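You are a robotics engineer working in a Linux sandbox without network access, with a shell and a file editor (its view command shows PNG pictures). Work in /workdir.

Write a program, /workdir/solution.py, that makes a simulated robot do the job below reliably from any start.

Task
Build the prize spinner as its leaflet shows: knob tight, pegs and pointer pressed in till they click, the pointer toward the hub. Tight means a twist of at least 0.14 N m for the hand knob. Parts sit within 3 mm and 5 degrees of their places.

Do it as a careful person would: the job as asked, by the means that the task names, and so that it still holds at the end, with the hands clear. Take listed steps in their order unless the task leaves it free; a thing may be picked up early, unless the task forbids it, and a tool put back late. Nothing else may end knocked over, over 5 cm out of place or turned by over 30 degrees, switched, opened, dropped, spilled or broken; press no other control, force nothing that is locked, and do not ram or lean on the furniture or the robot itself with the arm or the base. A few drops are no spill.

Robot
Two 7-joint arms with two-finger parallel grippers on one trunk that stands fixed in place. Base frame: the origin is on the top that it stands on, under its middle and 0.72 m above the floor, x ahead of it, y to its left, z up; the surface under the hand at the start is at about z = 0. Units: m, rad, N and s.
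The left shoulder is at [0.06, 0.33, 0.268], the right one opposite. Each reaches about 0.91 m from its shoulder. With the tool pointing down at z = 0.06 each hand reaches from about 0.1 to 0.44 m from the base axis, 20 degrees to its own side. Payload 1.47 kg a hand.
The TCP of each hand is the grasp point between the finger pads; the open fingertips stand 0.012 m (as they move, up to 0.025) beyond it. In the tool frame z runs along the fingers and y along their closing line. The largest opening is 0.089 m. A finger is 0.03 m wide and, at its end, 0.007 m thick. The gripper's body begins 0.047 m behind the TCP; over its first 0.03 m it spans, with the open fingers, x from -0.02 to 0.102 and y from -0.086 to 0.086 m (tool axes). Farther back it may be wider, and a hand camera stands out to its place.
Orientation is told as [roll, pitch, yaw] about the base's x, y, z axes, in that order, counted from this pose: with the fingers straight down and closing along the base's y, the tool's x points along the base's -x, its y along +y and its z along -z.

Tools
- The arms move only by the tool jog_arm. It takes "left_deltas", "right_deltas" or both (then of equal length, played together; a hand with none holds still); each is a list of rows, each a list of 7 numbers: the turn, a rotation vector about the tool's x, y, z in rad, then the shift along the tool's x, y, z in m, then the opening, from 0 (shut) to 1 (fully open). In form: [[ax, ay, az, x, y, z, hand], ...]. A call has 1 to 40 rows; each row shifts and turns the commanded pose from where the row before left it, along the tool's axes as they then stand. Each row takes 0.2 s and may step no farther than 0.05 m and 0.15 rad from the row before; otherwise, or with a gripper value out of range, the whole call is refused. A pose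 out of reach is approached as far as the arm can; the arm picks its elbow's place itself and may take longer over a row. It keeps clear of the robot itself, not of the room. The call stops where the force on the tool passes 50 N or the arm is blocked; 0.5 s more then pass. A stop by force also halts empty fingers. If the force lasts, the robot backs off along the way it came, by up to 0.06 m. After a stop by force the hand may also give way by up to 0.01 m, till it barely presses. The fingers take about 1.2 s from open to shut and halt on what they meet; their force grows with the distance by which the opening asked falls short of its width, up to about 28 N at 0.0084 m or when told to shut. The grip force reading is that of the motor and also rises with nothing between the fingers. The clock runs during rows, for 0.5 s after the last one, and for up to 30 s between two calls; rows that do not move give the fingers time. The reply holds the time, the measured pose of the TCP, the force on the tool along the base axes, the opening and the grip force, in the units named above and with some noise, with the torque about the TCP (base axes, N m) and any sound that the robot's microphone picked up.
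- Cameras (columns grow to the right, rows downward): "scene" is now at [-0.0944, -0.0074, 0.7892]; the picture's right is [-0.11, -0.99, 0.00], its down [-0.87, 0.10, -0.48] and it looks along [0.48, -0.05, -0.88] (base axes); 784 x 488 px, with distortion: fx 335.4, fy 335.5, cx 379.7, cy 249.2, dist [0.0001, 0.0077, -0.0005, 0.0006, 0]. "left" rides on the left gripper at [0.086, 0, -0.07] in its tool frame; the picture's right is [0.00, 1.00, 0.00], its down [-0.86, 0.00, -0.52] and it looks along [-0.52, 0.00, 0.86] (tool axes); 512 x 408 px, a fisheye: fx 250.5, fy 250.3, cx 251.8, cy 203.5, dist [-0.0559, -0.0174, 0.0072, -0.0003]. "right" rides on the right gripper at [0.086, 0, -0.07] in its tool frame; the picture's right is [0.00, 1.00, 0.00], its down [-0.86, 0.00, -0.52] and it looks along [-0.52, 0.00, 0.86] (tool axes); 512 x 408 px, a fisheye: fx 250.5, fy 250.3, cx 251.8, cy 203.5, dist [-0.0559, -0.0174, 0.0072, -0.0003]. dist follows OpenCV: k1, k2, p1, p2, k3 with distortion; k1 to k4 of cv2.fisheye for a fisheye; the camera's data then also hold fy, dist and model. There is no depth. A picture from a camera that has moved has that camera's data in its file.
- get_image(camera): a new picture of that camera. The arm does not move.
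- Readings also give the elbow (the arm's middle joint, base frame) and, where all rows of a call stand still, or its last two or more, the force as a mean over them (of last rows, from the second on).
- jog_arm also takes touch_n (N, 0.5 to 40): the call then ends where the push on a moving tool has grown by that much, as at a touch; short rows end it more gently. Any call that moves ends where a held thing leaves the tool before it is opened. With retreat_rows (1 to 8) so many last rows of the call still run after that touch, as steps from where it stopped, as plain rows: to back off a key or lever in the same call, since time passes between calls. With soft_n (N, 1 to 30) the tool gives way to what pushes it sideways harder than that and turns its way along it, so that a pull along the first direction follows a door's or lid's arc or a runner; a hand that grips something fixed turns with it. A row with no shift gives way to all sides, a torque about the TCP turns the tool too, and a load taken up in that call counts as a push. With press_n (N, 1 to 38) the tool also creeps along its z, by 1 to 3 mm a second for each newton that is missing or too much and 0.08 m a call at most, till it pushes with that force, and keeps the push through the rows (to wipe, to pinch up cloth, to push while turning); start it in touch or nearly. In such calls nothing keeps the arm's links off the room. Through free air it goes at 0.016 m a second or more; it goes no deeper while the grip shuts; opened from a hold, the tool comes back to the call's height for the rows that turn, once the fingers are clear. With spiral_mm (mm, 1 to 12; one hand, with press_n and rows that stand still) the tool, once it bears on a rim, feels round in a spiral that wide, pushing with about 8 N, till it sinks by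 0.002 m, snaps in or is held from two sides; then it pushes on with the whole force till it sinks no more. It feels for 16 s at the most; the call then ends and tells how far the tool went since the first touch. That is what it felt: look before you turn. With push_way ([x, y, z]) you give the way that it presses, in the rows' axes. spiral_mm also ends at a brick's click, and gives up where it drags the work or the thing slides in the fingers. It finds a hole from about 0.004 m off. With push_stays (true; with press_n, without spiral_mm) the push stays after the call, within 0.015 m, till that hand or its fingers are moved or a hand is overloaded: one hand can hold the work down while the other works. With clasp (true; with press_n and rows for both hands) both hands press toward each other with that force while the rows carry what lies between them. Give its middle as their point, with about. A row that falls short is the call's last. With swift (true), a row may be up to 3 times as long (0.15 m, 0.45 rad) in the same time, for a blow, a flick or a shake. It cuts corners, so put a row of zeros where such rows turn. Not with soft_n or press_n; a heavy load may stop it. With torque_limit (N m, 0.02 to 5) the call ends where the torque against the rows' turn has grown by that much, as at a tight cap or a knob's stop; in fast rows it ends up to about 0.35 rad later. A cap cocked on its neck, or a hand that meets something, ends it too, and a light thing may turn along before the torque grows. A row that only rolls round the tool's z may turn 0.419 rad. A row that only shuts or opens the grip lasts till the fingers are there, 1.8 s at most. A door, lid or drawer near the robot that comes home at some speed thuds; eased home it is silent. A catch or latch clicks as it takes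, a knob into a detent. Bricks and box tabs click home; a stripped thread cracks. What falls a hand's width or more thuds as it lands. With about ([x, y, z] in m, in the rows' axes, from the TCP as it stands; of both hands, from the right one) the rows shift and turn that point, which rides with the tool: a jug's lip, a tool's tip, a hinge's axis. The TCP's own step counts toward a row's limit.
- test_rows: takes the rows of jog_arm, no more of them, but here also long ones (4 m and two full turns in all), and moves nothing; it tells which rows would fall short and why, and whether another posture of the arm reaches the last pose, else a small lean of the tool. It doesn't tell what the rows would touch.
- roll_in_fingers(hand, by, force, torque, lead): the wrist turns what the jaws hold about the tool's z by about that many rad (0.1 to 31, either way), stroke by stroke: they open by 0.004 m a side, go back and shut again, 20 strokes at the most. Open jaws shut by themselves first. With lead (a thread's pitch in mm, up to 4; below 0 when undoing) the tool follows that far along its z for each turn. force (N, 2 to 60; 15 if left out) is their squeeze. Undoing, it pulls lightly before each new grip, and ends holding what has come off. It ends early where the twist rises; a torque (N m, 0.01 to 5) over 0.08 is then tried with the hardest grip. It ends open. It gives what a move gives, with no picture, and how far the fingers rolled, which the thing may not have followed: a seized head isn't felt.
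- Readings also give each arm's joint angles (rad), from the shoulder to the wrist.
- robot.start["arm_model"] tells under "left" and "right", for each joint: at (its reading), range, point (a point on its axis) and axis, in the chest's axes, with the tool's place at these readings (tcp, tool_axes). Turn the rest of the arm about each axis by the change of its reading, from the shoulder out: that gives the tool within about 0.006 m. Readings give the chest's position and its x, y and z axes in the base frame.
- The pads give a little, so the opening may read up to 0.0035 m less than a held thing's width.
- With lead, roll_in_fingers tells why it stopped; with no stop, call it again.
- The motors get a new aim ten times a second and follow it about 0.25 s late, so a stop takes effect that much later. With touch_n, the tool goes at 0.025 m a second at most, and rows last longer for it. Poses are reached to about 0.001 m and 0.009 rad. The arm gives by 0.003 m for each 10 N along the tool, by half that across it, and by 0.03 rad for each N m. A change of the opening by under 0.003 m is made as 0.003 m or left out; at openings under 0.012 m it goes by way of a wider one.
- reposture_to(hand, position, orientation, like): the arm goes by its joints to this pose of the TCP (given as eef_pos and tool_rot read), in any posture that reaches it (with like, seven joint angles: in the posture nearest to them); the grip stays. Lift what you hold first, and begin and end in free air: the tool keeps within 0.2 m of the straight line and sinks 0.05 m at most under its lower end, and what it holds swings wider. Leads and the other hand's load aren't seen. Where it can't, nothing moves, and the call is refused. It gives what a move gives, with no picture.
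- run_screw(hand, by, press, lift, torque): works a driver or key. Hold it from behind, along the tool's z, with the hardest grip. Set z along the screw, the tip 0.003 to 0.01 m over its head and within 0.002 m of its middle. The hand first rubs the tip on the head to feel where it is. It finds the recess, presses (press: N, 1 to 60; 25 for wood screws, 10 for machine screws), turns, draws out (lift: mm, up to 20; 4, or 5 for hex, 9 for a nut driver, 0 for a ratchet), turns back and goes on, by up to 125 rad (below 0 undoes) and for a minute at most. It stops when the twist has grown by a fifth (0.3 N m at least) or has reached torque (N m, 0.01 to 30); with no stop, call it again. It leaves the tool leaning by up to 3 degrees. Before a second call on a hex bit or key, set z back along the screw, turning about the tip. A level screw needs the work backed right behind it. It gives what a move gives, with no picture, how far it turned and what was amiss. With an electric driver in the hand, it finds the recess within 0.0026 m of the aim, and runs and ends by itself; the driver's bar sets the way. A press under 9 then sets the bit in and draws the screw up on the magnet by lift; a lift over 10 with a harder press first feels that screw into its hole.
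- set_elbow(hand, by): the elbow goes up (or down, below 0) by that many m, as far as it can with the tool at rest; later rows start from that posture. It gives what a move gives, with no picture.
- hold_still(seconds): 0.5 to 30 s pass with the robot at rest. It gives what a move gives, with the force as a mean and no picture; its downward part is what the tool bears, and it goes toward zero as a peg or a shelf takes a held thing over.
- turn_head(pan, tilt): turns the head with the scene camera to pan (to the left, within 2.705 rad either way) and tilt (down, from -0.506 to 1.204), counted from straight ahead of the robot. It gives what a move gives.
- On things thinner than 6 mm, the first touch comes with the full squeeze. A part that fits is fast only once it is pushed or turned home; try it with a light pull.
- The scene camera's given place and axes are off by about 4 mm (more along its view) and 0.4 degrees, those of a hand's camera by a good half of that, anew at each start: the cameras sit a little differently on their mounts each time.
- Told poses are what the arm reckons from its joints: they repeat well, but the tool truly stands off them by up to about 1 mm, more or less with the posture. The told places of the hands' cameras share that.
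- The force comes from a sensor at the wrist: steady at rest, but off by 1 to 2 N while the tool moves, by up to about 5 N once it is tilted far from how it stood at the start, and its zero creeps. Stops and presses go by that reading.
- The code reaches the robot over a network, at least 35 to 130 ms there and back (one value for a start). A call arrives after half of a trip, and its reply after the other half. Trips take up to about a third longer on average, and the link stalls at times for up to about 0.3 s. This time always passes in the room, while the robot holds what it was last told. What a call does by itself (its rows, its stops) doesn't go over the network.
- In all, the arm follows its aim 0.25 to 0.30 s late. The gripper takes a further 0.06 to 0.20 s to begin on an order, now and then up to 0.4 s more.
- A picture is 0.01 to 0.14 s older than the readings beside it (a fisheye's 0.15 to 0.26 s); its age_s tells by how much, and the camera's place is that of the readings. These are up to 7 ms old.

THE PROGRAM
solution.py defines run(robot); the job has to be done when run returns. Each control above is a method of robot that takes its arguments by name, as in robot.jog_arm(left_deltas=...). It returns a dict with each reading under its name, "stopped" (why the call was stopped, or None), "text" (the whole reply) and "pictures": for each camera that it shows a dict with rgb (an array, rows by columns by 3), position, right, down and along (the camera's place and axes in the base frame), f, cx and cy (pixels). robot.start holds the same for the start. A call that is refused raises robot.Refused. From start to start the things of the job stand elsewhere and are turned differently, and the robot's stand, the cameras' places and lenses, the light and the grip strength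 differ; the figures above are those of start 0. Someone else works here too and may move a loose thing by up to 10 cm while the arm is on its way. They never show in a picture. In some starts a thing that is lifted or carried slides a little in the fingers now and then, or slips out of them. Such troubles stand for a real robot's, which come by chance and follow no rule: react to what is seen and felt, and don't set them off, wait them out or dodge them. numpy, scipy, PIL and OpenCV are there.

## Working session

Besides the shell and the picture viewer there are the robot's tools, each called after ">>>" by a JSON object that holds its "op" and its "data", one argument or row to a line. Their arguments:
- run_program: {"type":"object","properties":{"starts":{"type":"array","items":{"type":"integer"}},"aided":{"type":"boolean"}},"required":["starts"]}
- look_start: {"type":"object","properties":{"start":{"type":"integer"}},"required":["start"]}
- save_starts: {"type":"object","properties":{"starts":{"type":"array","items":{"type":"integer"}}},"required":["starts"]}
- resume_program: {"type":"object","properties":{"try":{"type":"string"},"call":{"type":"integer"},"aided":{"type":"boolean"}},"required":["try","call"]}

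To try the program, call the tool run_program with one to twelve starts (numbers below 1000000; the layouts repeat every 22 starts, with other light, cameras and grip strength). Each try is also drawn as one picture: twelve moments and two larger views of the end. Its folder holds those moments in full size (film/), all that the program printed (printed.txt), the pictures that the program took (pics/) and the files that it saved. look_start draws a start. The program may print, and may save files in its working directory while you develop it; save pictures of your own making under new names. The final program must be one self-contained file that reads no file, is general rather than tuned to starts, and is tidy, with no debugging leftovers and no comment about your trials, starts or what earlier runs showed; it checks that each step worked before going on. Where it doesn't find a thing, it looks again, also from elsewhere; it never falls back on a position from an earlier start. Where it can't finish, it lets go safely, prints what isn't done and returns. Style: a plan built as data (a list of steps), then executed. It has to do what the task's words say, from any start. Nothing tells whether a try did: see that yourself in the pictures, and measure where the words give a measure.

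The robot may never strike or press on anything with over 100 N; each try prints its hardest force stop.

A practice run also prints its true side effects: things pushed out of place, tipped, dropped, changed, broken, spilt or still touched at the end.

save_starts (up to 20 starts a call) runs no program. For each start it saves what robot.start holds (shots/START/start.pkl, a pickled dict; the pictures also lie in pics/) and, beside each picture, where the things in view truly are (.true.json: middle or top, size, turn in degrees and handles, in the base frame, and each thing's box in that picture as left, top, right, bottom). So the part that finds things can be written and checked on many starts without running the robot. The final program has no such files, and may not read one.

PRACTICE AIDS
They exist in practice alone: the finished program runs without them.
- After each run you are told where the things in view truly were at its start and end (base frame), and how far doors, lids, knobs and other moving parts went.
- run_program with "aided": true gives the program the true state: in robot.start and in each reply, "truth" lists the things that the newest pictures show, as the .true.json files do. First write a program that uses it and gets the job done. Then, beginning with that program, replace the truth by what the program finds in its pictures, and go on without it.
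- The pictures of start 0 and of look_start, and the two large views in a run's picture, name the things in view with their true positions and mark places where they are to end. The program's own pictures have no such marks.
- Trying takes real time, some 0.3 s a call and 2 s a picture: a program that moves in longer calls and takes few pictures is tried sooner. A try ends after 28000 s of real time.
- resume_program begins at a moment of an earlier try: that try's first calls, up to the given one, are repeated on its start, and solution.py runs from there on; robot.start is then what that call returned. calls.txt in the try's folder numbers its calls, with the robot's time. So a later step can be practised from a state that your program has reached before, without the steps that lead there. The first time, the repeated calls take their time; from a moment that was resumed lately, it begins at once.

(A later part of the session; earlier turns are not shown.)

View /workdir/runs/002_start1/pics/000_scene.png

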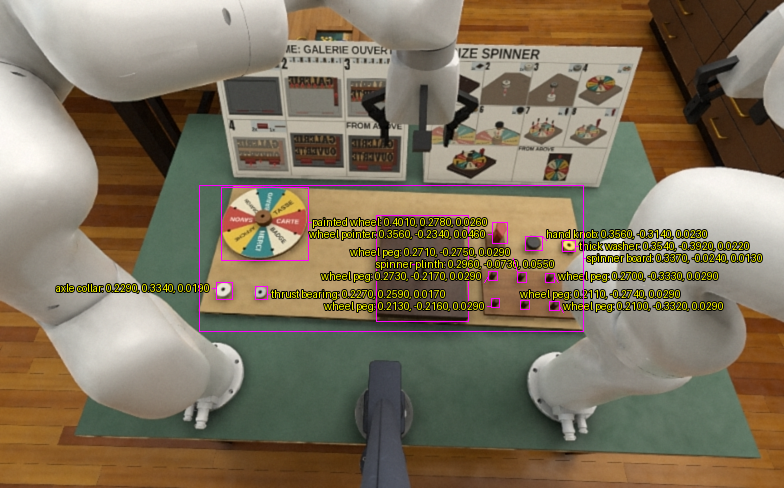

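```bash
cd /workdir; cat > tab.py <<'E'
import json,glob,pickle
for s in range(40):
    th={}
    for c in ['scene','left','right']:
        for t in json.load(open(f'shots/{s}/pics/000_{c}.true.json'))['things']:
            th[(t['name'],tuple(t['centre']))]=t
    d=pickle.load(open(f'shots/{s}/start.pkl','rb'))
    print('---',s,d['left_eef_pos'],d['right_eef_pos'],d['head pan, tilt'], d['pictures']['scene']['position'], d['pictures']['scene']['rgb'].shape,d['pictures']['left']['rgb'].shape)
    pegs=[t for t in th.values() if t['name']=='wheel peg']
    if s<22:
      for t in th.values():
        if t['name']!='wheel peg': print('   ',t['name'],t['centre'],t['size'],t['yaw'],t['foot_top_z'])
      print('    pegs',len(pegs),pegs[0]['size'],pegs[0]['foot_top_z'],[p['centre'][:2] for p in pegs])
E
python3 tab.py
```

```text
--- 0 [0.459, -0.0593, 0.2569] [0.3956, -0.504, 0.2838] [-0.113, 1.066] [-0.0944 -0.0074  0.7892] (488, 784, 3) (408, 512, 3)
    spinner plinth [0.304, -0.084, 0.055] [0.18, 0.23, 0.086] -91.0 [0.012, 0.098]
    axle collar [0.233, 0.322, 0.019] [0.03, 0.03, 0.014] -91.0 [0.012, 0.026]
    thrust bearing [0.232, 0.247, 0.017] [0.024, 0.024, 0.009] -91.0 [0.012, 0.021]
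    thick washer [0.366, -0.402, 0.022] [0.026, 0.026, 0.004] -91.0 [0.02, 0.024]
    painted wheel [0.405, 0.268, 0.026] [0.19, 0.19, 0.027] -91.0 [0.012, 0.039]
    hand knob [0.367, -0.324, 0.023] [0.032, 0.032, 0.021] -1.0 [0.012, 0.033]
    wheel pointer [0.366, -0.244, 0.046] [0.022, 0.037, 0.064] -91.0 [0.014, 0.078]
    spinner board [0.344, -0.034, 0.013] [0.8, 0.32, 0.026] -91.0 [0.0, 0.026]
    pegs 8 [0.012, 0.012, 0.03] [0.014, 0.044] [[0.222, -0.228], [0.222, -0.286], [0.221, -0.344], [0.221, -0.402], [0.282, -0.228], [0.282, -0.286], [0.281, -0.344], [0.281, -0.402]]
--- 1 [0.3897, -0.0414, 0.3047] [0.3944, -0.497, 0.3582] [0.031, 1.063] [-0.0937  0.002   0.7892] (488, 784, 3) (408, 512, 3)
    spinner plinth [0.296, -0.073, 0.055] [0.18, 0.23, 0.086] -91.0 [0.012, 0.098]
    axle collar [0.229, 0.334, 0.019] [0.03, 0.03, 0.014] -91.0 [0.012, 0.026]
    thrust bearing [0.227, 0.259, 0.017] [0.024, 0.024, 0.009] -91.0 [0.012, 0.021]
    thick washer [0.354, -0.392, 0.022] [0.026, 0.026, 0.004] -91.0 [0.02, 0.024]
    painted wheel [0.401, 0.278, 0.026] [0.19, 0.19, 0.027] -91.0 [0.012, 0.039]
    hand knob [0.356, -0.314, 0.023] [0.032, 0.032, 0.021] -1.0 [0.012, 0.033]
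    wheel pointer [0.356, -0.234, 0.046] [0.022, 0.037, 0.064] -91.0 [0.014, 0.078]
    spinner board [0.337, -0.024, 0.013] [0.8, 0.32, 0.026] -91.0 [0.0, 0.026]
    pegs 8 [0.012, 0.012, 0.03] [0.014, 0.044] [[0.213, -0.216], [0.211, -0.274], [0.21, -0.332], [0.209, -0.39], [0.273, -0.217], [0.271, -0.275], [0.27, -0.333], [0.269, -0.391]]
--- 2 [0.462, -0.0279, 0.2757] [0.3922, -0.4345, 0.3237] [-0.089, 1.056] [-0.0936 -0.0059  0.7899] (488, 784, 3) (408, 512, 3)
    spinner plinth [0.323, -0.092, 0.055] [0.18, 0.23, 0.086] -90.0 [0.012, 0.098]
    axle collar [0.249, 0.313, 0.019] [0.03, 0.03, 0.014] -90.0 [0.012, 0.026]
    thrust bearing [0.249, 0.238, 0.017] [0.024, 0.024, 0.009] -90.0 [0.012, 0.021]
    thick washer [0.388, -0.41, 0.022] [0.026, 0.026, 0.004] -90.0 [0.02, 0.024]
    painted wheel [0.422, 0.261, 0.026] [0.19, 0.19, 0.027] -90.0 [0.012, 0.039]
    hand knob [0.388, -0.332, 0.023] [0.032, 0.032, 0.021] 0.0 [0.012, 0.033]
    wheel pointer [0.387, -0.252, 0.046] [0.022, 0.037, 0.064] -90.0 [0.014, 0.078]
    spinner board [0.364, -0.042, 0.013] [0.8, 0.32, 0.026] -90.0 [0.0, 0.026]
    pegs 8 [0.012, 0.012, 0.03] [0.014, 0.044] [[0.243, -0.237], [0.243, -0.295], [0.243, -0.353], [0.243, -0.411], [0.303, -0.237], [0.303, -0.295], [0.303, -0.353], [0.303, -0.411]]
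--- 3 [0.3911, -0.0217, 0.3599] [0.3815, -0.5149, 0.3269] [-0.059, 1.079] [-0.095  -0.0039  0.7884] (488, 784, 3) (408, 512, 3)
    spinner plinth [0.299, -0.072, 0.055] [0.18, 0.23, 0.086] -91.0 [0.012, 0.098]
    axle collar [0.229, 0.334, 0.019] [0.03, 0.03, 0.014] -91.0 [0.012, 0.026]
    thrust bearing [0.228, 0.259, 0.017] [0.024, 0.024, 0.009] -91.0 [0.012, 0.021]
    thick washer [0.359, -0.391, 0.022] [0.026, 0.026, 0.004] -91.0 [0.02, 0.024]
    painted wheel [0.402, 0.28, 0.026] [0.19, 0.19, 0.027] -91.0 [0.012, 0.039]
    hand knob [0.36, -0.313, 0.023] [0.032, 0.032, 0.021] -1.0 [0.012, 0.033]
    wheel pointer [0.36, -0.233, 0.046] [0.022, 0.037, 0.064] -91.0 [0.014, 0.078]
    spinner board [0.339, -0.023, 0.013] [0.8, 0.32, 0.026] -91.0 [0.0, 0.026]
    pegs 8 [0.012, 0.012, 0.03] [0.014, 0.044] [[0.217, -0.216], [0.216, -0.274], [0.215, -0.332], [0.214, -0.39], [0.277, -0.217], [0.276, -0.275], [0.275, -0.333], [0.274, -0.391]]
--- 4 [0.4621, -0.0259, 0.301] [0.3895, -0.5205, 0.3551] [-0.182, 1.08] [-0.096  -0.0117  0.7883] (488, 784, 3) (408, 512, 3)
    spinner plinth [0.322, -0.085, 0.055] [0.18, 0.23, 0.086] -90.0 [0.012, 0.098]
    axle collar [0.246, 0.32, 0.019] [0.03, 0.03, 0.014] -90.0 [0.012, 0.026]
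    thrust bearing [0.246, 0.245, 0.017] [0.024, 0.024, 0.009] -90.0 [0.012, 0.021]
    thick washer [0.388, -0.403, 0.022] [0.026, 0.026, 0.004] -90.0 [0.02, 0.024]
    painted wheel [0.419, 0.268, 0.026] [0.19, 0.19, 0.027] -90.0 [0.012, 0.039]
    hand knob [0.388, -0.325, 0.023] [0.032, 0.032, 0.021] 0.0 [0.012, 0.033]
    wheel pointer [0.386, -0.245, 0.046] [0.022, 0.037, 0.064] -90.0 [0.014, 0.078]
    spinner board [0.362, -0.035, 0.013] [0.8, 0.32, 0.026] -90.0 [0.0, 0.026]
    pegs 8 [0.012, 0.012, 0.03] [0.014, 0.044] [[0.242, -0.23], [0.243, -0.288], [0.243, -0.346], [0.243, -0.404], [0.302, -0.23], [0.303, -0.288], [0.303, -0.346], [0.303, -0.404]]
--- 5 [0.3848, -0.0736, 0.3216] [0.4047, -0.4302, 0.2914] [-0.103, 1.08] [-0.0953 -0.0067  0.7883] (488, 784, 3) (408, 512, 3)
    spinner plinth [0.302, -0.073, 0.055] [0.18, 0.23, 0.086] -88.0 [0.012, 0.098]
    axle collar [0.21, 0.328, 0.019] [0.03, 0.03, 0.014] -88.0 [0.012, 0.026]
    thrust bearing [0.213, 0.253, 0.017] [0.024, 0.024, 0.009] -88.0 [0.012, 0.021]
    thick washer [0.38, -0.388, 0.022] [0.026, 0.026, 0.004] -88.0 [0.02, 0.024]
    painted wheel [0.385, 0.283, 0.026] [0.19, 0.19, 0.027] -88.0 [0.012, 0.039]
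    hand knob [0.377, -0.31, 0.023] [0.032, 0.032, 0.021] 2.0 [0.012, 0.033]
    wheel pointer [0.372, -0.231, 0.046] [0.022, 0.037, 0.064] -88.0 [0.014, 0.078]
    spinner board [0.34, -0.022, 0.013] [0.8, 0.32, 0.026] -88.0 [0.0, 0.026]
    pegs 8 [0.012, 0.012, 0.03] [0.014, 0.044] [[0.228, -0.222], [0.231, -0.28], [0.233, -0.338], [0.236, -0.396], [0.288, -0.219], [0.291, -0.277], [0.293, -0.335], [0.296, -0.393]]
--- 6 [0.3882, -0.053, 0.3289] [0.4091, -0.4931, 0.2781] [-0.091, 1.054] [-0.0934 -0.0061  0.7901] (488, 784, 3) (408, 512, 3)
    spinner plinth [0.318, -0.094, 0.055] [0.18, 0.23, 0.086] -90.0 [0.012, 0.098]
    axle collar [0.24, 0.31, 0.019] [0.03, 0.03, 0.014] -90.0 [0.012, 0.026]
    thrust bearing [0.241, 0.235, 0.017] [0.024, 0.024, 0.009] -90.0 [0.012, 0.021]
    thick washer [0.384, -0.412, 0.022] [0.026, 0.026, 0.004] -90.0 [0.02, 0.024]
    painted wheel [0.414, 0.259, 0.026] [0.19, 0.19, 0.027] -90.0 [0.012, 0.039]
    hand knob [0.384, -0.334, 0.023] [0.032, 0.032, 0.021] 0.0 [0.012, 0.033]
    wheel pointer [0.382, -0.254, 0.046] [0.022, 0.037, 0.064] -90.0 [0.014, 0.078]
    spinner board [0.357, -0.044, 0.013] [0.8, 0.32, 0.026] -90.0 [0.0, 0.026]
    pegs 8 [0.012, 0.012, 0.03] [0.014, 0.044] [[0.238, -0.24], [0.239, -0.298], [0.239, -0.356], [0.239, -0.414], [0.298, -0.24], [0.299, -0.298], [0.299, -0.356], [0.299, -0.414]]
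--- 7 [0.4626, -0.0184, 0.3528] [0.396, -0.456, 0.3093] [-0.077, 1.073] [-0.0946 -0.005   0.7888] (488, 784, 3) (408, 512, 3)
    spinner plinth [0.305, -0.073, 0.055] [0.18, 0.23, 0.086] -92.0 [0.012, 0.098]
    axle collar [0.241, 0.334, 0.019] [0.03, 0.03, 0.014] -92.0 [0.012, 0.026]
    thrust bearing [0.239, 0.259, 0.017] [0.024, 0.024, 0.009] -92.0 [0.012, 0.021]
    thick washer [0.361, -0.392, 0.022] [0.026, 0.026, 0.004] -92.0 [0.02, 0.024]
    painted wheel [0.412, 0.277, 0.026] [0.19, 0.19, 0.027] -92.0 [0.012, 0.039]
    hand knob [0.363, -0.314, 0.023] [0.032, 0.032, 0.021] -2.0 [0.012, 0.033]
    wheel pointer [0.364, -0.234, 0.046] [0.022, 0.037, 0.064] -92.0 [0.014, 0.078]
    spinner board [0.346, -0.024, 0.013] [0.8, 0.32, 0.026] -92.0 [0.0, 0.026]
    pegs 8 [0.012, 0.012, 0.03] [0.014, 0.044] [[0.221, -0.216], [0.22, -0.274], [0.218, -0.332], [0.216, -0.39], [0.281, -0.217], [0.28, -0.275], [0.278, -0.333], [0.276, -0.391]]
--- 8 [0.4621, -0.0252, 0.3221] [0.3537, -0.3753, 0.3327] [0.044, 1.065] [-0.094   0.0029  0.7893] (488, 784, 3) (408, 512, 3)
    spinner plinth [0.31, -0.084, 0.055] [0.18, 0.23, 0.086] -90.0 [0.012, 0.098]
    axle collar [0.233, 0.32, 0.019] [0.03, 0.03, 0.014] -90.0 [0.012, 0.026]
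    thrust bearing [0.233, 0.245, 0.017] [0.024, 0.024, 0.009] -90.0 [0.012, 0.021]
    thick washer [0.376, -0.402, 0.022] [0.026, 0.026, 0.004] -90.0 [0.02, 0.024]
    painted wheel [0.406, 0.269, 0.026] [0.19, 0.19, 0.027] -90.0 [0.012, 0.039]
    hand knob [0.376, -0.324, 0.023] [0.032, 0.032, 0.021] 0.0 [0.012, 0.033]
    wheel pointer [0.374, -0.244, 0.046] [0.022, 0.037, 0.064] -90.0 [0.014, 0.078]
    spinner board [0.35, -0.034, 0.013] [0.8, 0.32, 0.026] -90.0 [0.0, 0.026]
    pegs 8 [0.012, 0.012, 0.03] [0.014, 0.044] [[0.23, -0.23], [0.231, -0.288], [0.231, -0.346], [0.231, -0.404], [0.29, -0.23], [0.291, -0.288], [0.291, -0.346], [0.291, -0.404]]
--- 9 [0.3895, -0.0414, 0.326] [0.3345, -0.5064, 0.3653] [-0.12, 1.065] [-0.0944 -0.008   0.7894] (488, 784, 3) (408, 512, 3)
    spinner plinth [0.314, -0.082, 0.055] [0.18, 0.23, 0.086] -90.0 [0.012, 0.098]
    axle collar [0.237, 0.323, 0.019] [0.03, 0.03, 0.014] -90.0 [0.012, 0.026]
    thrust bearing [0.237, 0.248, 0.017] [0.024, 0.024, 0.009] -90.0 [0.012, 0.021]
    thick washer [0.381, -0.4, 0.022] [0.026, 0.026, 0.004] -90.0 [0.02, 0.024]
    painted wheel [0.41, 0.272, 0.026] [0.19, 0.19, 0.027] -90.0 [0.012, 0.039]
    hand knob [0.381, -0.322, 0.023] [0.032, 0.032, 0.021] 0.0 [0.012, 0.033]
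    wheel pointer [0.379, -0.242, 0.046] [0.022, 0.037, 0.064] -90.0 [0.014, 0.078]
    spinner board [0.354, -0.032, 0.013] [0.8, 0.32, 0.026] -90.0 [0.0, 0.026]
    pegs 8 [0.012, 0.012, 0.03] [0.014, 0.044] [[0.235, -0.227], [0.236, -0.285], [0.236, -0.343], [0.236, -0.401], [0.295, -0.227], [0.296, -0.285], [0.296, -0.343], [0.296, -0.401]]
--- 10 [0.386, -0.0658, 0.3111] [0.3508, -0.4025, 0.3385] [-0.059, 1.059] [-0.0937 -0.004   0.7896] (488, 784, 3) (408, 512, 3)
    spinner plinth [0.317, -0.091, 0.055] [0.18, 0.23, 0.086] -91.0 [0.012, 0.098]
    axle collar [0.25, 0.315, 0.019] [0.03, 0.03, 0.014] -91.0 [0.012, 0.026]
    thrust bearing [0.248, 0.24, 0.017] [0.024, 0.024, 0.009] -91.0 [0.012, 0.021]
    thick washer [0.375, -0.41, 0.022] [0.026, 0.026, 0.004] -91.0 [0.02, 0.024]
    painted wheel [0.421, 0.26, 0.026] [0.19, 0.19, 0.027] -91.0 [0.012, 0.039]
    hand knob [0.377, -0.332, 0.023] [0.032, 0.032, 0.021] -1.0 [0.012, 0.033]
    wheel pointer [0.377, -0.252, 0.046] [0.022, 0.037, 0.064] -91.0 [0.014, 0.078]
    spinner board [0.358, -0.042, 0.013] [0.8, 0.32, 0.026] -91.0 [0.0, 0.026]
    pegs 8 [0.012, 0.012, 0.03] [0.014, 0.044] [[0.234, -0.235], [0.233, -0.293], [0.231, -0.351], [0.23, -0.409], [0.294, -0.236], [0.293, -0.294], [0.291, -0.352], [0.29, -0.41]]
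--- 11 [0.4568, -0.0755, 0.2365] [0.4132, -0.49, 0.2817] [-0.162, 1.082] [-0.096  -0.0104  0.7882] (488, 784, 3) (408, 512, 3)
    spinner plinth [0.309, -0.078, 0.055] [0.18, 0.23, 0.086] -87.0 [0.012, 0.098]
    axle collar [0.213, 0.323, 0.019] [0.03, 0.03, 0.014] -87.0 [0.012, 0.026]
    thrust bearing [0.216, 0.248, 0.017] [0.024, 0.024, 0.009] -87.0 [0.012, 0.021]
    thick washer [0.39, -0.392, 0.022] [0.026, 0.026, 0.004] -87.0 [0.02, 0.024]
    painted wheel [0.388, 0.28, 0.026] [0.19, 0.19, 0.027] -87.0 [0.012, 0.039]
    hand knob [0.386, -0.314, 0.023] [0.032, 0.032, 0.021] 3.0 [0.012, 0.033]
    wheel pointer [0.38, -0.234, 0.046] [0.022, 0.037, 0.064] -87.0 [0.014, 0.078]
    spinner board [0.346, -0.026, 0.013] [0.8, 0.32, 0.026] -87.0 [0.0, 0.026]
    pegs 8 [0.012, 0.012, 0.03] [0.014, 0.044] [[0.236, -0.227], [0.239, -0.285], [0.242, -0.343], [0.245, -0.4], [0.296, -0.224], [0.299, -0.282], [0.302, -0.339], [0.305, -0.397]]
--- 12 [0.4631, -0.0071, 0.3314] [0.358, -0.5246, 0.2684] [-0.054, 1.056] [-0.0935 -0.0036  0.7899] (488, 784, 3) (408, 512, 3)
    spinner plinth [0.297, -0.074, 0.055] [0.18, 0.23, 0.086] -89.0 [0.012, 0.098]
    axle collar [0.215, 0.33, 0.019] [0.03, 0.03, 0.014] -89.0 [0.012, 0.026]
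    thrust bearing [0.216, 0.255, 0.017] [0.024, 0.024, 0.009] -89.0 [0.012, 0.021]
    thick washer [0.368, -0.391, 0.022] [0.026, 0.026, 0.004] -89.0 [0.02, 0.024]
    painted wheel [0.389, 0.281, 0.026] [0.19, 0.19, 0.027] -89.0 [0.012, 0.039]
    hand knob [0.366, -0.313, 0.023] [0.032, 0.032, 0.021] 1.0 [0.012, 0.033]
    wheel pointer [0.363, -0.233, 0.046] [0.022, 0.037, 0.064] -89.0 [0.014, 0.078]
    leaflet [0.632, 0.17, 0.133] [0.42, 0.193, 0.265] -90.0 [0.0, 0.265]
    pegs 8 [0.012, 0.012, 0.03] [0.014, 0.044] [[0.22, -0.22], [0.221, -0.278], [0.222, -0.336], [0.223, -0.394], [0.28, -0.219], [0.281, -0.277], [0.282, -0.335], [0.283, -0.393]]
--- 13 [0.4626, -0.0105, 0.3483] [0.3932, -0.5061, 0.273] [-0.14, 1.059] [-0.0942 -0.0093  0.7897] (488, 784, 3) (408, 512, 3)
    spinner plinth [0.318, -0.079, 0.055] [0.18, 0.23, 0.086] -91.0 [0.012, 0.098]
    axle collar [0.249, 0.327, 0.019] [0.03, 0.03, 0.014] -91.0 [0.012, 0.026]
    thrust bearing [0.248, 0.252, 0.017] [0.024, 0.024, 0.009] -91.0 [0.012, 0.021]
    thick washer [0.379, -0.398, 0.022] [0.026, 0.026, 0.004] -91.0 [0.02, 0.024]
    painted wheel [0.421, 0.273, 0.026] [0.19, 0.19, 0.027] -91.0 [0.012, 0.039]
    hand knob [0.38, -0.32, 0.023] [0.032, 0.032, 0.021] -1.0 [0.012, 0.033]
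    wheel pointer [0.38, -0.24, 0.046] [0.022, 0.037, 0.064] -91.0 [0.014, 0.078]
    leaflet [0.632, 0.17, 0.133] [0.42, 0.193, 0.265] -90.0 [0.0, 0.265]
    pegs 8 [0.012, 0.012, 0.03] [0.014, 0.044] [[0.236, -0.223], [0.236, -0.281], [0.235, -0.339], [0.234, -0.397], [0.296, -0.223], [0.296, -0.281], [0.295, -0.339], [0.294, -0.397]]
--- 14 [0.3883, -0.0499, 0.336] [0.4121, -0.4467, 0.2894] [-0.161, 1.086] [-0.0962 -0.0104  0.788 ] (488, 784, 3) (408, 512, 3)
    spinner plinth [0.313, -0.085, 0.055] [0.18, 0.23, 0.086] -90.0 [0.012, 0.098]
    axle collar [0.235, 0.319, 0.019] [0.03, 0.03, 0.014] -90.0 [0.012, 0.026]
    thrust bearing [0.236, 0.244, 0.017] [0.024, 0.024, 0.009] -90.0 [0.012, 0.021]
    thick washer [0.381, -0.403, 0.022] [0.026, 0.026, 0.004] -90.0 [0.02, 0.024]
    painted wheel [0.408, 0.268, 0.026] [0.19, 0.19, 0.027] -90.0 [0.012, 0.039]
    hand knob [0.38, -0.325, 0.023] [0.032, 0.032, 0.021] 0.0 [0.012, 0.033]
    wheel pointer [0.378, -0.245, 0.046] [0.022, 0.037, 0.064] -90.0 [0.014, 0.078]
    spinner board [0.353, -0.035, 0.013] [0.8, 0.32, 0.026] -90.0 [0.0, 0.026]
    pegs 8 [0.012, 0.012, 0.03] [0.014, 0.044] [[0.235, -0.231], [0.235, -0.289], [0.236, -0.347], [0.236, -0.405], [0.295, -0.231], [0.295, -0.289], [0.296, -0.347], [0.296, -0.405]]
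--- 15 [0.4613, -0.0351, 0.2362] [0.3848, -0.5126, 0.3361] [-0.159, 1.068] [-0.0949 -0.0103  0.7892] (488, 784, 3) (408, 512, 3)
    spinner plinth [0.3, -0.087, 0.055] [0.18, 0.23, 0.086] -91.0 [0.012, 0.098]
    axle collar [0.234, 0.32, 0.019] [0.03, 0.03, 0.014] -91.0 [0.012, 0.026]
    thrust bearing [0.233, 0.245, 0.017] [0.024, 0.024, 0.009] -91.0 [0.012, 0.021]
    thick washer [0.358, -0.406, 0.022] [0.026, 0.026, 0.004] -91.0 [0.02, 0.024]
    painted wheel [0.406, 0.264, 0.026] [0.19, 0.19, 0.027] -91.0 [0.012, 0.039]
    hand knob [0.36, -0.328, 0.023] [0.032, 0.032, 0.021] -1.0 [0.012, 0.033]
    wheel pointer [0.36, -0.248, 0.046] [0.022, 0.037, 0.064] -91.0 [0.014, 0.078]
    spinner board [0.342, -0.038, 0.013] [0.8, 0.32, 0.026] -91.0 [0.0, 0.026]
    pegs 8 [0.012, 0.012, 0.03] [0.014, 0.044] [[0.217, -0.23], [0.216, -0.288], [0.215, -0.346], [0.213, -0.404], [0.277, -0.231], [0.276, -0.289], [0.275, -0.347], [0.273, -0.405]]
--- 16 [0.3178, -0.0394, 0.3659] [0.3722, -0.4896, 0.3507] [-0.171, 1.1] [-0.0972 -0.0109  0.7871] (488, 784, 3) (408, 512, 3)
    spinner plinth [0.301, -0.074, 0.055] [0.18, 0.23, 0.086] -91.0 [0.012, 0.098]
    axle collar [0.234, 0.332, 0.019] [0.03, 0.03, 0.014] -91.0 [0.012, 0.026]
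    thrust bearing [0.232, 0.257, 0.017] [0.024, 0.024, 0.009] -91.0 [0.012, 0.021]
    thick washer [0.36, -0.393, 0.022] [0.026, 0.026, 0.004] -91.0 [0.02, 0.024]
    painted wheel [0.406, 0.277, 0.026] [0.19, 0.19, 0.027] -91.0 [0.012, 0.039]
    hand knob [0.361, -0.315, 0.023] [0.032, 0.032, 0.021] -1.0 [0.012, 0.033]
    wheel pointer [0.361, -0.235, 0.046] [0.022, 0.037, 0.064] -91.0 [0.014, 0.078]
    spinner board [0.342, -0.025, 0.013] [0.8, 0.32, 0.026] -91.0 [0.0, 0.026]
    pegs 8 [0.012, 0.012, 0.03] [0.014, 0.044] [[0.218, -0.217], [0.217, -0.275], [0.216, -0.333], [0.215, -0.391], [0.278, -0.219], [0.277, -0.277], [0.276, -0.335], [0.275, -0.393]]
--- 17 [0.3865, -0.0643, 0.3135] [0.3343, -0.5077, 0.3663] [-0.103, 1.063] [-0.0942 -0.0068  0.7894] (488, 784, 3) (408, 512, 3)
    spinner plinth [0.313, -0.079, 0.055] [0.18, 0.23, 0.086] -91.0 [0.012, 0.098]
    axle collar [0.243, 0.327, 0.019] [0.03, 0.03, 0.014] -91.0 [0.012, 0.026]
    thrust bearing [0.242, 0.252, 0.017] [0.024, 0.024, 0.009] -91.0 [0.012, 0.021]
    thick washer [0.374, -0.398, 0.022] [0.026, 0.026, 0.004] -91.0 [0.02, 0.024]
    painted wheel [0.415, 0.273, 0.026] [0.19, 0.19, 0.027] -91.0 [0.012, 0.039]
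    hand knob [0.375, -0.32, 0.023] [0.032, 0.032, 0.021] -1.0 [0.012, 0.033]
    wheel pointer [0.374, -0.24, 0.046] [0.022, 0.037, 0.064] -91.0 [0.014, 0.078]
    spinner board [0.353, -0.03, 0.013] [0.8, 0.32, 0.026] -91.0 [0.0, 0.026]
    pegs 8 [0.012, 0.012, 0.03] [0.014, 0.044] [[0.231, -0.223], [0.23, -0.281], [0.229, -0.339], [0.229, -0.397], [0.291, -0.224], [0.29, -0.282], [0.289, -0.34], [0.289, -0.398]]
--- 18 [0.4621, -0.0318, 0.2727] [0.4454, -0.4605, 0.3068] [-0.014, 1.028] [-0.0914 -0.001   0.7918] (488, 784, 3) (408, 512, 3)
    spinner plinth [0.3, -0.078, 0.055] [0.18, 0.23, 0.086] -89.0 [0.012, 0.098]
    axle collar [0.218, 0.325, 0.019] [0.03, 0.03, 0.014] -89.0 [0.012, 0.026]
    thrust bearing [0.219, 0.25, 0.017] [0.024, 0.024, 0.009] -89.0 [0.012, 0.021]
    thick washer [0.371, -0.395, 0.022] [0.026, 0.026, 0.004] -89.0 [0.02, 0.024]
    painted wheel [0.392, 0.276, 0.026] [0.19, 0.19, 0.027] -89.0 [0.012, 0.039]
    hand knob [0.369, -0.317, 0.023] [0.032, 0.032, 0.021] 1.0 [0.012, 0.033]
    wheel pointer [0.366, -0.237, 0.046] [0.022, 0.037, 0.064] -89.0 [0.014, 0.078]
    spinner board [0.339, -0.028, 0.013] [0.8, 0.32, 0.026] -89.0 [0.0, 0.026]
    pegs 8 [0.012, 0.012, 0.03] [0.014, 0.044] [[0.223, -0.225], [0.224, -0.283], [0.225, -0.341], [0.226, -0.399], [0.283, -0.224], [0.284, -0.282], [0.285, -0.34], [0.286, -0.398]]
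--- 19 [0.4584, -0.0655, 0.2362] [0.4272, -0.4982, 0.3622] [-0.08, 1.068] [-0.0944 -0.0053  0.789 ] (488, 784, 3) (408, 512, 3)
    spinner plinth [0.308, -0.078, 0.055] [0.18, 0.23, 0.086] -91.0 [0.012, 0.098]
    axle collar [0.242, 0.328, 0.019] [0.03, 0.03, 0.014] -91.0 [0.012, 0.026]
    thrust bearing [0.241, 0.253, 0.017] [0.024, 0.024, 0.009] -91.0 [0.012, 0.021]
    thick washer [0.366, -0.398, 0.022] [0.026, 0.026, 0.004] -91.0 [0.02, 0.024]
    painted wheel [0.414, 0.272, 0.026] [0.19, 0.19, 0.027] -91.0 [0.012, 0.039]
    hand knob [0.368, -0.32, 0.023] [0.032, 0.032, 0.021] -1.0 [0.012, 0.033]
    wheel pointer [0.368, -0.24, 0.046] [0.022, 0.037, 0.064] -91.0 [0.014, 0.078]
    spinner board [0.349, -0.029, 0.013] [0.8, 0.32, 0.026] -91.0 [0.0, 0.026]
    pegs 8 [0.012, 0.012, 0.03] [0.014, 0.044] [[0.225, -0.221], [0.224, -0.279], [0.222, -0.337], [0.221, -0.395], [0.285, -0.223], [0.284, -0.281], [0.282, -0.339], [0.281, -0.397]]
--- 20 [0.4618, -0.0289, 0.2633] [0.3901, -0.5087, 0.2855] [0.014, 1.065] [-0.0939  0.0009  0.7893] (488, 784, 3) (408, 512, 3)
    spinner plinth [0.311, -0.09, 0.055] [0.18, 0.23, 0.086] -90.0 [0.012, 0.098]
    axle collar [0.236, 0.316, 0.019] [0.03, 0.03, 0.014] -90.0 [0.012, 0.026]
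    thrust bearing [0.236, 0.241, 0.017] [0.024, 0.024, 0.009] -90.0 [0.012, 0.021]
    thick washer [0.376, -0.408, 0.022] [0.026, 0.026, 0.004] -90.0 [0.02, 0.024]
    painted wheel [0.409, 0.263, 0.026] [0.19, 0.19, 0.027] -90.0 [0.012, 0.039]
    hand knob [0.376, -0.33, 0.023] [0.032, 0.032, 0.021] 0.0 [0.012, 0.033]
    wheel pointer [0.375, -0.25, 0.046] [0.022, 0.037, 0.064] -90.0 [0.014, 0.078]
    spinner board [0.351, -0.04, 0.013] [0.8, 0.32, 0.026] -90.0 [0.0, 0.026]
    pegs 8 [0.012, 0.012, 0.03] [0.014, 0.044] [[0.231, -0.234], [0.231, -0.292], [0.231, -0.35], [0.231, -0.408], [0.291, -0.235], [0.291, -0.293], [0.291, -0.351], [0.291, -0.409]]
--- 21 [0.5204, -0.0104, 0.277] [0.4101, -0.4901, 0.3094] [-0.075, 1.08] [-0.0952 -0.0049  0.7883] (488, 784, 3) (408, 512, 3)
    spinner plinth [0.294, -0.077, 0.055] [0.18, 0.23, 0.086] -91.0 [0.012, 0.098]
    axle collar [0.227, 0.33, 0.019] [0.03, 0.03, 0.014] -91.0 [0.012, 0.026]
    thrust bearing [0.226, 0.255, 0.017] [0.024, 0.024, 0.009] -91.0 [0.012, 0.021]
    thick washer [0.353, -0.396, 0.022] [0.026, 0.026, 0.004] -91.0 [0.02, 0.024]
    painted wheel [0.399, 0.274, 0.026] [0.19, 0.19, 0.027] -91.0 [0.012, 0.039]
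    hand knob [0.355, -0.318, 0.023] [0.032, 0.032, 0.021] -1.0 [0.012, 0.033]
    wheel pointer [0.355, -0.238, 0.046] [0.022, 0.037, 0.064] -91.0 [0.014, 0.078]
    leaflet [0.632, 0.17, 0.133] [0.42, 0.193, 0.265] -90.0 [0.0, 0.265]
    pegs 8 [0.012, 0.012, 0.03] [0.014, 0.044] [[0.212, -0.22], [0.21, -0.278], [0.209, -0.336], [0.208, -0.394], [0.272, -0.221], [0.27, -0.279], [0.269, -0.337], [0.268, -0.395]]
--- 22 [0.4619, -0.0333, 0.2359] [0.3418, -0.4992, 0.2761] [-0.016, 1.059] [-0.0936 -0.001   0.7896] (488, 784, 3) (408, 512, 3)
--- 23 [0.4537, -0.0918, 0.2955] [0.3695, -0.5233, 0.3442] [-0.042, 1.079] [-0.0949 -0.0027  0.7884] (488, 784, 3) (408, 512, 3)
--- 24 [0.5025, -0.0198, 0.2652] [0.4251, -0.4853, 0.2575] [0.01, 1.035] [-9.190e-02  7.000e-04  7.914e-01] (488, 784, 3) (408, 512, 3)
--- 25 [0.3179, -0.0388, 0.3663] [0.4249, -0.4791, 0.2848] [-0.126, 1.08] [-0.0955 -0.0082  0.7883] (488, 784, 3) (408, 512, 3)
--- 26 [0.3185, -0.0353, 0.3655] [0.357, -0.5187, 0.3318] [-0.033, 1.044] [-0.0925 -0.0023  0.7907] (488, 784, 3) (408, 512, 3)
--- 27 [0.4626, -0.0017, 0.3278] [0.376, -0.4231, 0.3195] [-0.003, 1.025] [-9.13e-02 -3.00e-04  7.92e-01] (488, 784, 3) (408, 512, 3)
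--- 28 [0.455, -0.0841, 0.2629] [0.3619, -0.4838, 0.3665] [-0.08, 1.065] [-0.0941 -0.0054  0.7894] (488, 784, 3) (408, 512, 3)
--- 29 [0.3899, -0.0315, 0.3191] [0.4015, -0.4219, 0.2894] [0.052, 1.058] [-0.0935  0.0034  0.7898] (488, 784, 3) (408, 512, 3)
--- 30 [0.3905, -0.0324, 0.2782] [0.3361, -0.3583, 0.3484] [-0.164, 1.079] [-0.0958 -0.0107  0.7884] (488, 784, 3) (408, 512, 3)
--- 31 [0.3188, -0.0302, 0.3661] [0.4322, -0.4658, 0.3643] [-0.024, 1.061] [-0.0937 -0.0016  0.7895] (488, 784, 3) (408, 512, 3)
--- 32 [0.3185, -0.0358, 0.3659] [0.3353, -0.4876, 0.3662] [0.042, 1.037] [-0.0921  0.0028  0.7912] (488, 784, 3) (408, 512, 3)
--- 33 [0.4623, -0.0027, 0.363] [0.3533, -0.4906, 0.3311] [-0.136, 1.089] [-0.0963 -0.0087  0.7877] (488, 784, 3) (408, 512, 3)
--- 34 [0.386, -0.0654, 0.3403] [0.4208, -0.4677, 0.2624] [-0.157, 1.107] [-0.0975 -0.0098  0.7867] (488, 784, 3) (408, 512, 3)
--- 35 [0.5356, -0.0208, 0.2565] [0.3498, -0.533, 0.3433] [0.117, 0.871] [-0.0827  0.0091  0.8032] (488, 784, 3) (408, 512, 3)
--- 36 [0.4626, -0.0151, 0.2678] [0.3275, -0.4211, 0.3555] [-0.042, 1.052] [-0.0931 -0.0028  0.7902] (488, 784, 3) (408, 512, 3)
--- 37 [0.4615, -0.0283, 0.3169] [0.3316, -0.363, 0.3616] [0.002, 1.07] [-9.42e-02  1.00e-04  7.89e-01] (488, 784, 3) (408, 512, 3)
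--- 38 [0.3183, -0.0327, 0.3658] [0.3644, -0.3779, 0.3525] [-0.073, 1.079] [-0.095  -0.0048  0.7884] (488, 784, 3) (408, 512, 3)
--- 39 [0.4565, -0.0773, 0.2823] [0.4378, -0.4657, 0.3492] [-0.103, 1.03] [-0.0919 -0.007   0.7917] (488, 784, 3) (408, 512, 3)
```

```bash
mkdir -p /workdir/dev && cd /workdir && cat > dev/lib0.py <<'E'
import math, json, pickle
import numpy as np, cv2
from scipy.spatial.transform import Rotation as Rot
R0=np.diag([-1.,1.,-1.])
def rmat(rpy): return Rot.from_euler('xyz',rpy).as_matrix()@R0
def down(yaw=0.,pitch=0.,roll=0.): return rmat([roll,pitch,yaw])
class Bot:
    def __init__(s,robot):
        s.r=robot; s.last=robot.start; s.n=0
        s.open={h:min(1,robot.start[h+'_width']/0.0888) for h in('left','right')}
        s.cmd={h:s.pose(h) for h in('left','right')}
    def pose(s,h): return np.array(s.last[h+'_eef_pos']),rmat(s.last[h+'_tool_rot'])
    def rows(s,h,p,R,op=None,step=.04,turn=.14):
        p0,Ra=s.pose(h); op=s.open[h] if op is None else op
        rv=Rot.from_matrix(Ra.T@R).as_rotvec(); d=np.array(p)-p0
        n=max(1,math.ceil(np.linalg.norm(d)/step),math.ceil(np.linalg.norm(rv)/turn))
        out=[];Rc=Ra
        for i in range(n):
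            out.append([*(rv/n),*(Rc.T@d/n),op]); Rc=Rc@Rot.from_rotvec(rv/n).as_matrix()
        s.open[h]=op
        return [[float(v) for v in r] for r in out]
    def move(s,h,p,R=None,op=None,step=.04,**kw):
        if R is None: R=s.pose(h)[1]
        rows=s.rows(h,p,R,op,step)
        for i in range(0,len(rows),40):
            s.last=s.r.jog_arm(**{h+'_deltas':rows[i:i+40]},**kw)
        q,Rq=s.pose(h)
        print('move',h,np.round(p,4),'err',np.round((q-p)*1e3,1),np.round(np.degrees(Rot.from_matrix(Rq@R.T).as_rotvec()),2),s.last['stopped'],s.last[h+'_ft_force'],s.last[h+'_joint angles'],list(s.last.get('pictures',{})))
        return s.last
    def snap(s,cam,name):
        r=s.r.get_image(camera=cam); p=r['pictures'][cam]
        cv2.imwrite(name+'.png',p['rgb'][...,::-1])
        pickle.dump((p,{k:v for k,v in r.items() if k!='pictures'}),open(name+'.pkl','wb'))
        return p
E
cat dev/lib0.py > solution.py; cat >> solution.py <<'E'
def run(robot):
    b=Bot(robot)
    print([m for m in dir(robot) if not m.startswith('_')])
    b.move('left',[0.30,0.30,0.30],down(0))
    print(b.last['text'])
    b.snap('scene','x_scene1')
    r=robot.turn_head(pan=-0.25,tilt=0.8); print(r['text'])
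    b.snap('scene','x_scene2')
    b.move('right',[0.40,-0.30,0.27],down(0,-0.5))
    b.snap('right','x_r1')
    b.move('right',[0.46,-0.30,0.27],down(0,-0.7))
    b.snap('right','x_r2')
    b.move('right',[0.46,-0.18,0.27],down(0,-0.7))
    b.snap('right','x_r3')
    b.move('right',[0.46,-0.18,0.20],down(0,-0.7))
    b.snap('right','x_r4')
    b.move('right',[0.46,-0.32,0.20],down(0,-0.7))
    b.snap('right','x_r5')
E
```

```text
(no output)
```

>>> {"op": "run_program", "data": {
  "starts": [0],
  "aided": true
}}

```text
start 0: the program ran to its end; ended at 12 s after 14 calls; force stops 0; side effects: none; picture: runs/004_start0/film.png
truly, at the start (base frame, m): spinner plinth middle [0.304, -0.084, 0.055], turned -91.0 degrees; axle collar middle [0.233, 0.322, 0.019], turned -91.0 degrees; thrust bearing middle [0.232, 0.247, 0.017], turned -91.0 degrees; thick washer middle [0.366, -0.402, 0.022], turned -91.0 degrees; painted wheel middle [0.405, 0.268, 0.026], turned -91.0 degrees; wheel peg middle [0.222, -0.228, 0.029], turned -1.0 degrees; wheel peg middle [0.222, -0.286, 0.029], turned -1.0 degrees; wheel peg middle [0.221, -0.344, 0.029], turned -1.0 degrees; wheel peg middle [0.221, -0.402, 0.029], turned -1.0 degrees; wheel peg middle [0.282, -0.228, 0.029], turned -1.0 degrees; wheel peg middle [0.282, -0.286, 0.029], turned -1.0 degrees; wheel peg middle [0.281, -0.344, 0.029], turned -1.0 degrees; wheel peg middle [0.281, -0.402, 0.029], turned -1.0 degrees; hand knob middle [0.367, -0.324, 0.023], turned -1.0 degrees; wheel pointer middle [0.366, -0.244, 0.046], turned -91.0 degrees; spinner board middle [0.344, -0.034, 0.013], turned -91.0 degrees
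truly, at the end (base frame, m): spinner plinth middle [0.304, -0.084, 0.055], turned -91.0 degrees; axle collar middle [0.233, 0.322, 0.019], turned -91.0 degrees; thrust bearing middle [0.232, 0.247, 0.017], turned -91.0 degrees; thick washer middle [0.366, -0.402, 0.022], turned -91.0 degrees; painted wheel middle [0.405, 0.268, 0.026], turned -91.0 degrees; wheel peg middle [0.222, -0.228, 0.029], turned -1.0 degrees; wheel peg middle [0.222, -0.286, 0.029], turned -1.0 degrees; wheel peg middle [0.221, -0.344, 0.029], turned -1.0 degrees; wheel peg middle [0.221, -0.402, 0.029], turned -1.0 degrees; wheel peg middle [0.282, -0.228, 0.029], turned -1.0 degrees; wheel peg middle [0.282, -0.286, 0.029], turned -1.0 degrees; wheel peg middle [0.281, -0.344, 0.029], turned -1.0 degrees; wheel peg middle [0.281, -0.402, 0.029], turned -1.0 degrees; hand knob middle [0.367, -0.324, 0.023], turned -1.0 degrees; wheel pointer middle [0.366, -0.244, 0.046], turned -91.0 degrees; leaflet middle [0.626, -0.291, 0.133], turned -92.0 degrees
['Refused', 'start']
move left [0.3 0.3 0.3] err [ 0.1 -0.4  0.3] [0. 0. 0.] None [-0.2, 0.4, -0.4] [0.374, -0.852, -0.164, 2.503, -0.122, 1.484, -2.866] []
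t: 3.4
left_eef_pos: [0.3001, 0.2996, 0.3003]
left_tool_rot: [0.0, 0.0, 0.0]
left_ft_force: [-0.2, 0.4, -0.4]
left_wrist_torque: [-0.05, -0.04, 0.0]
left_width: 0.0888
left_grip_force: 0.0
left_joint angles: [0.374, -0.852, -0.164, 2.503, -0.122, 1.484, -2.866]
left_elbow: [-0.1101, 0.4059, 0.4999]
right_eef_pos: [0.3956, -0.504, 0.2837]
right_tool_rot: [0.0, 0.0, 0.0]
right_ft_force: [0.1, -0.3, 0.1]
right_wrist_torque: [0.04, 0.01, 0.0]
right_width: 0.0888
right_grip_force: 0.1
right_joint angles: [-1.107, -0.4, 0.534, 2.215, 0.208, 1.283, 2.475]
right_elbow: [0.051, -0.2531, 0.555]
left joints allow a turn about the tool's z of: [1.745, -6.283]
chest position: [-0.0001, -0.0001, 0.268]
chest axes: [[1.0, 0.0, 0.0], [0.0, 1.0, 0.0], [0.0, 0.0, 1.0]]
head pan, tilt: [-0.113, 1.066]
t: 4.6
left_eef_pos: [0.3008, 0.2996, 0.3001]
left_tool_rot: [0.0, 0.0, 0.0]
left_ft_force: [-0.3, 0.2, 0.1]
left_wrist_torque: [-0.02, -0.05, 0.0]
left_width: 0.0888
left_grip_force: 0.0
left_joint angles: [0.374, -0.848, -0.164, 2.501, -0.124, 1.482, -2.866]
left_elbow: [-0.11, 0.4062, 0.5011]
right_eef_pos: [0.3956, -0.5041, 0.2837]
right_tool_rot: [0.0, 0.0, 0.0]
right_ft_force: [0.0, -0.2, 0.0]
right_wrist_torque: [0.04, 0.01, 0.01]
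right_width: 0.0888
right_grip_force: 0.0
right_joint angles: [-1.107, -0.4, 0.534, 2.215, 0.208, 1.283, 2.475]
right_elbow: [0.051, -0.2531, 0.555]
chest position: [-0.0001, -0.0001, 0.268]
chest axes: [[1.0, 0.0, 0.0], [0.0, 1.0, 0.0], [0.0, 0.0, 1.0]]
head pan, tilt: [-0.25, 0.799]
move right [ 0.4  -0.3   0.27] err [-0.8 -0.3  0.1] [ 0.    0.17 -0.11] None [-0.5, -0.7, 0.5] [-0.646, -1.086, 0.63, 2.742, 0.787, 0.969, 2.642] []
move right [ 0.46 -0.3   0.27] err [ 0.6  0.1 -0.2] [0.09 0.   0.19] None [-0.1, -0.3, 0.2] [-0.654, -0.904, 0.763, 2.74, 1.045, 0.593, 2.496] []
move right [ 0.46 -0.18  0.27] err [-0.6  0.9 -0.4] [-0.13 -0.17  0.  ] None [-0.4, -0.3, 0.6] [-0.616, -1.012, 1.031, 2.63, 1.03, 0.63, 2.868] []
move right [ 0.46 -0.18  0.2 ] err [ 0.7 -0.4  0.2] [-0.18 -0.   -0.15] None [-0.4, -0.3, 0.4] [-0.651, -0.873, 1.253, 2.697, 1.253, 0.393, 2.756] []
move right [ 0.46 -0.32  0.2 ] err [ 0.4 -0.4 -0.9] [0.39 0.11 0.22] None [-0.4, -0.3, 0.5] [-0.677, -0.698, 0.888, 2.806, 1.386, 0.358, 2.18] []
```

```bash
cd /workdir; ls -R runs/004_start0 | head -70; cat runs/004_start0/calls.txt
```

```text
runs/004_start0:
calls.txt
film
film.png
pics
printed.txt
solution.py
x_r1.pkl
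x_r1.png
x_r2.pkl
x_r2.png
x_r3.pkl
x_r3.png
x_r4.pkl
x_r4.png
x_r5.pkl
x_r5.png
x_scene1.pkl
x_scene1.png
x_scene2.pkl
x_scene2.png

runs/004_start0/film:
00_0s.png
01_0s.png
02_3s.png
03_3s.png
04_3s.png
05_5s.png
06_5s.png
07_10s.png
08_10s.png
09_10s.png
10_12s.png
11_12s.png

runs/004_start0/pics:
000_left.json
000_left.png
000_right.json
000_right.png
000_scene.json
000_scene.png
002_scene.json
002_scene.png
004_scene.json
004_scene.png
006_right.json
006_right.png
008_right.json
008_right.png
010_right.json
010_right.png
013_right.json
013_right.png
015_right.json
015_right.png
1 3.4 s jog_arm
2 3.4 s get_image
3 4.6 s turn_head
4 4.7 s get_image
5 6.5 s jog_arm
6 6.5 s get_image
7 7.5 s jog_arm
8 7.5 s get_image
9 8.9 s jog_arm
10 9.0 s get_image
11 9.9 s jog_arm
12 10.0 s get_image
13 11.5 s jog_arm
14 11.5 s get_image
```

```bash
cd /workdir; cat > dev/up.py <<'E'
import sys,cv2
# up.py in out scale [x0 y0 x1 y1] [rot]
im=cv2.imread(sys.argv[1]); s=float(sys.argv[3])
if len(sys.argv)>7:
    x0,y0,x1,y1=map(int,sys.argv[4:8]); im=im[y0:y1,x0:x1]
if sys.argv[-1]=='rot': im=im[::-1,::-1]
cv2.imwrite(sys.argv[2],cv2.resize(im,None,fx=s,fy=s,interpolation=cv2.INTER_CUBIC))
E
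mkdir -p v; python3 dev/up.py runs/004_start0/x_scene2.png v/a.png 2;  python3 dev/up.py runs/004_start0/x_r2.png v/b.png 2.5 rot; python3 dev/up.py runs/004_start0/x_r5.png v/c.png 2.5 rot;  python3 dev/up.py runs/004_start0/x_r4.png v/d.png 2.5 rot
```

```text
(no output)
```

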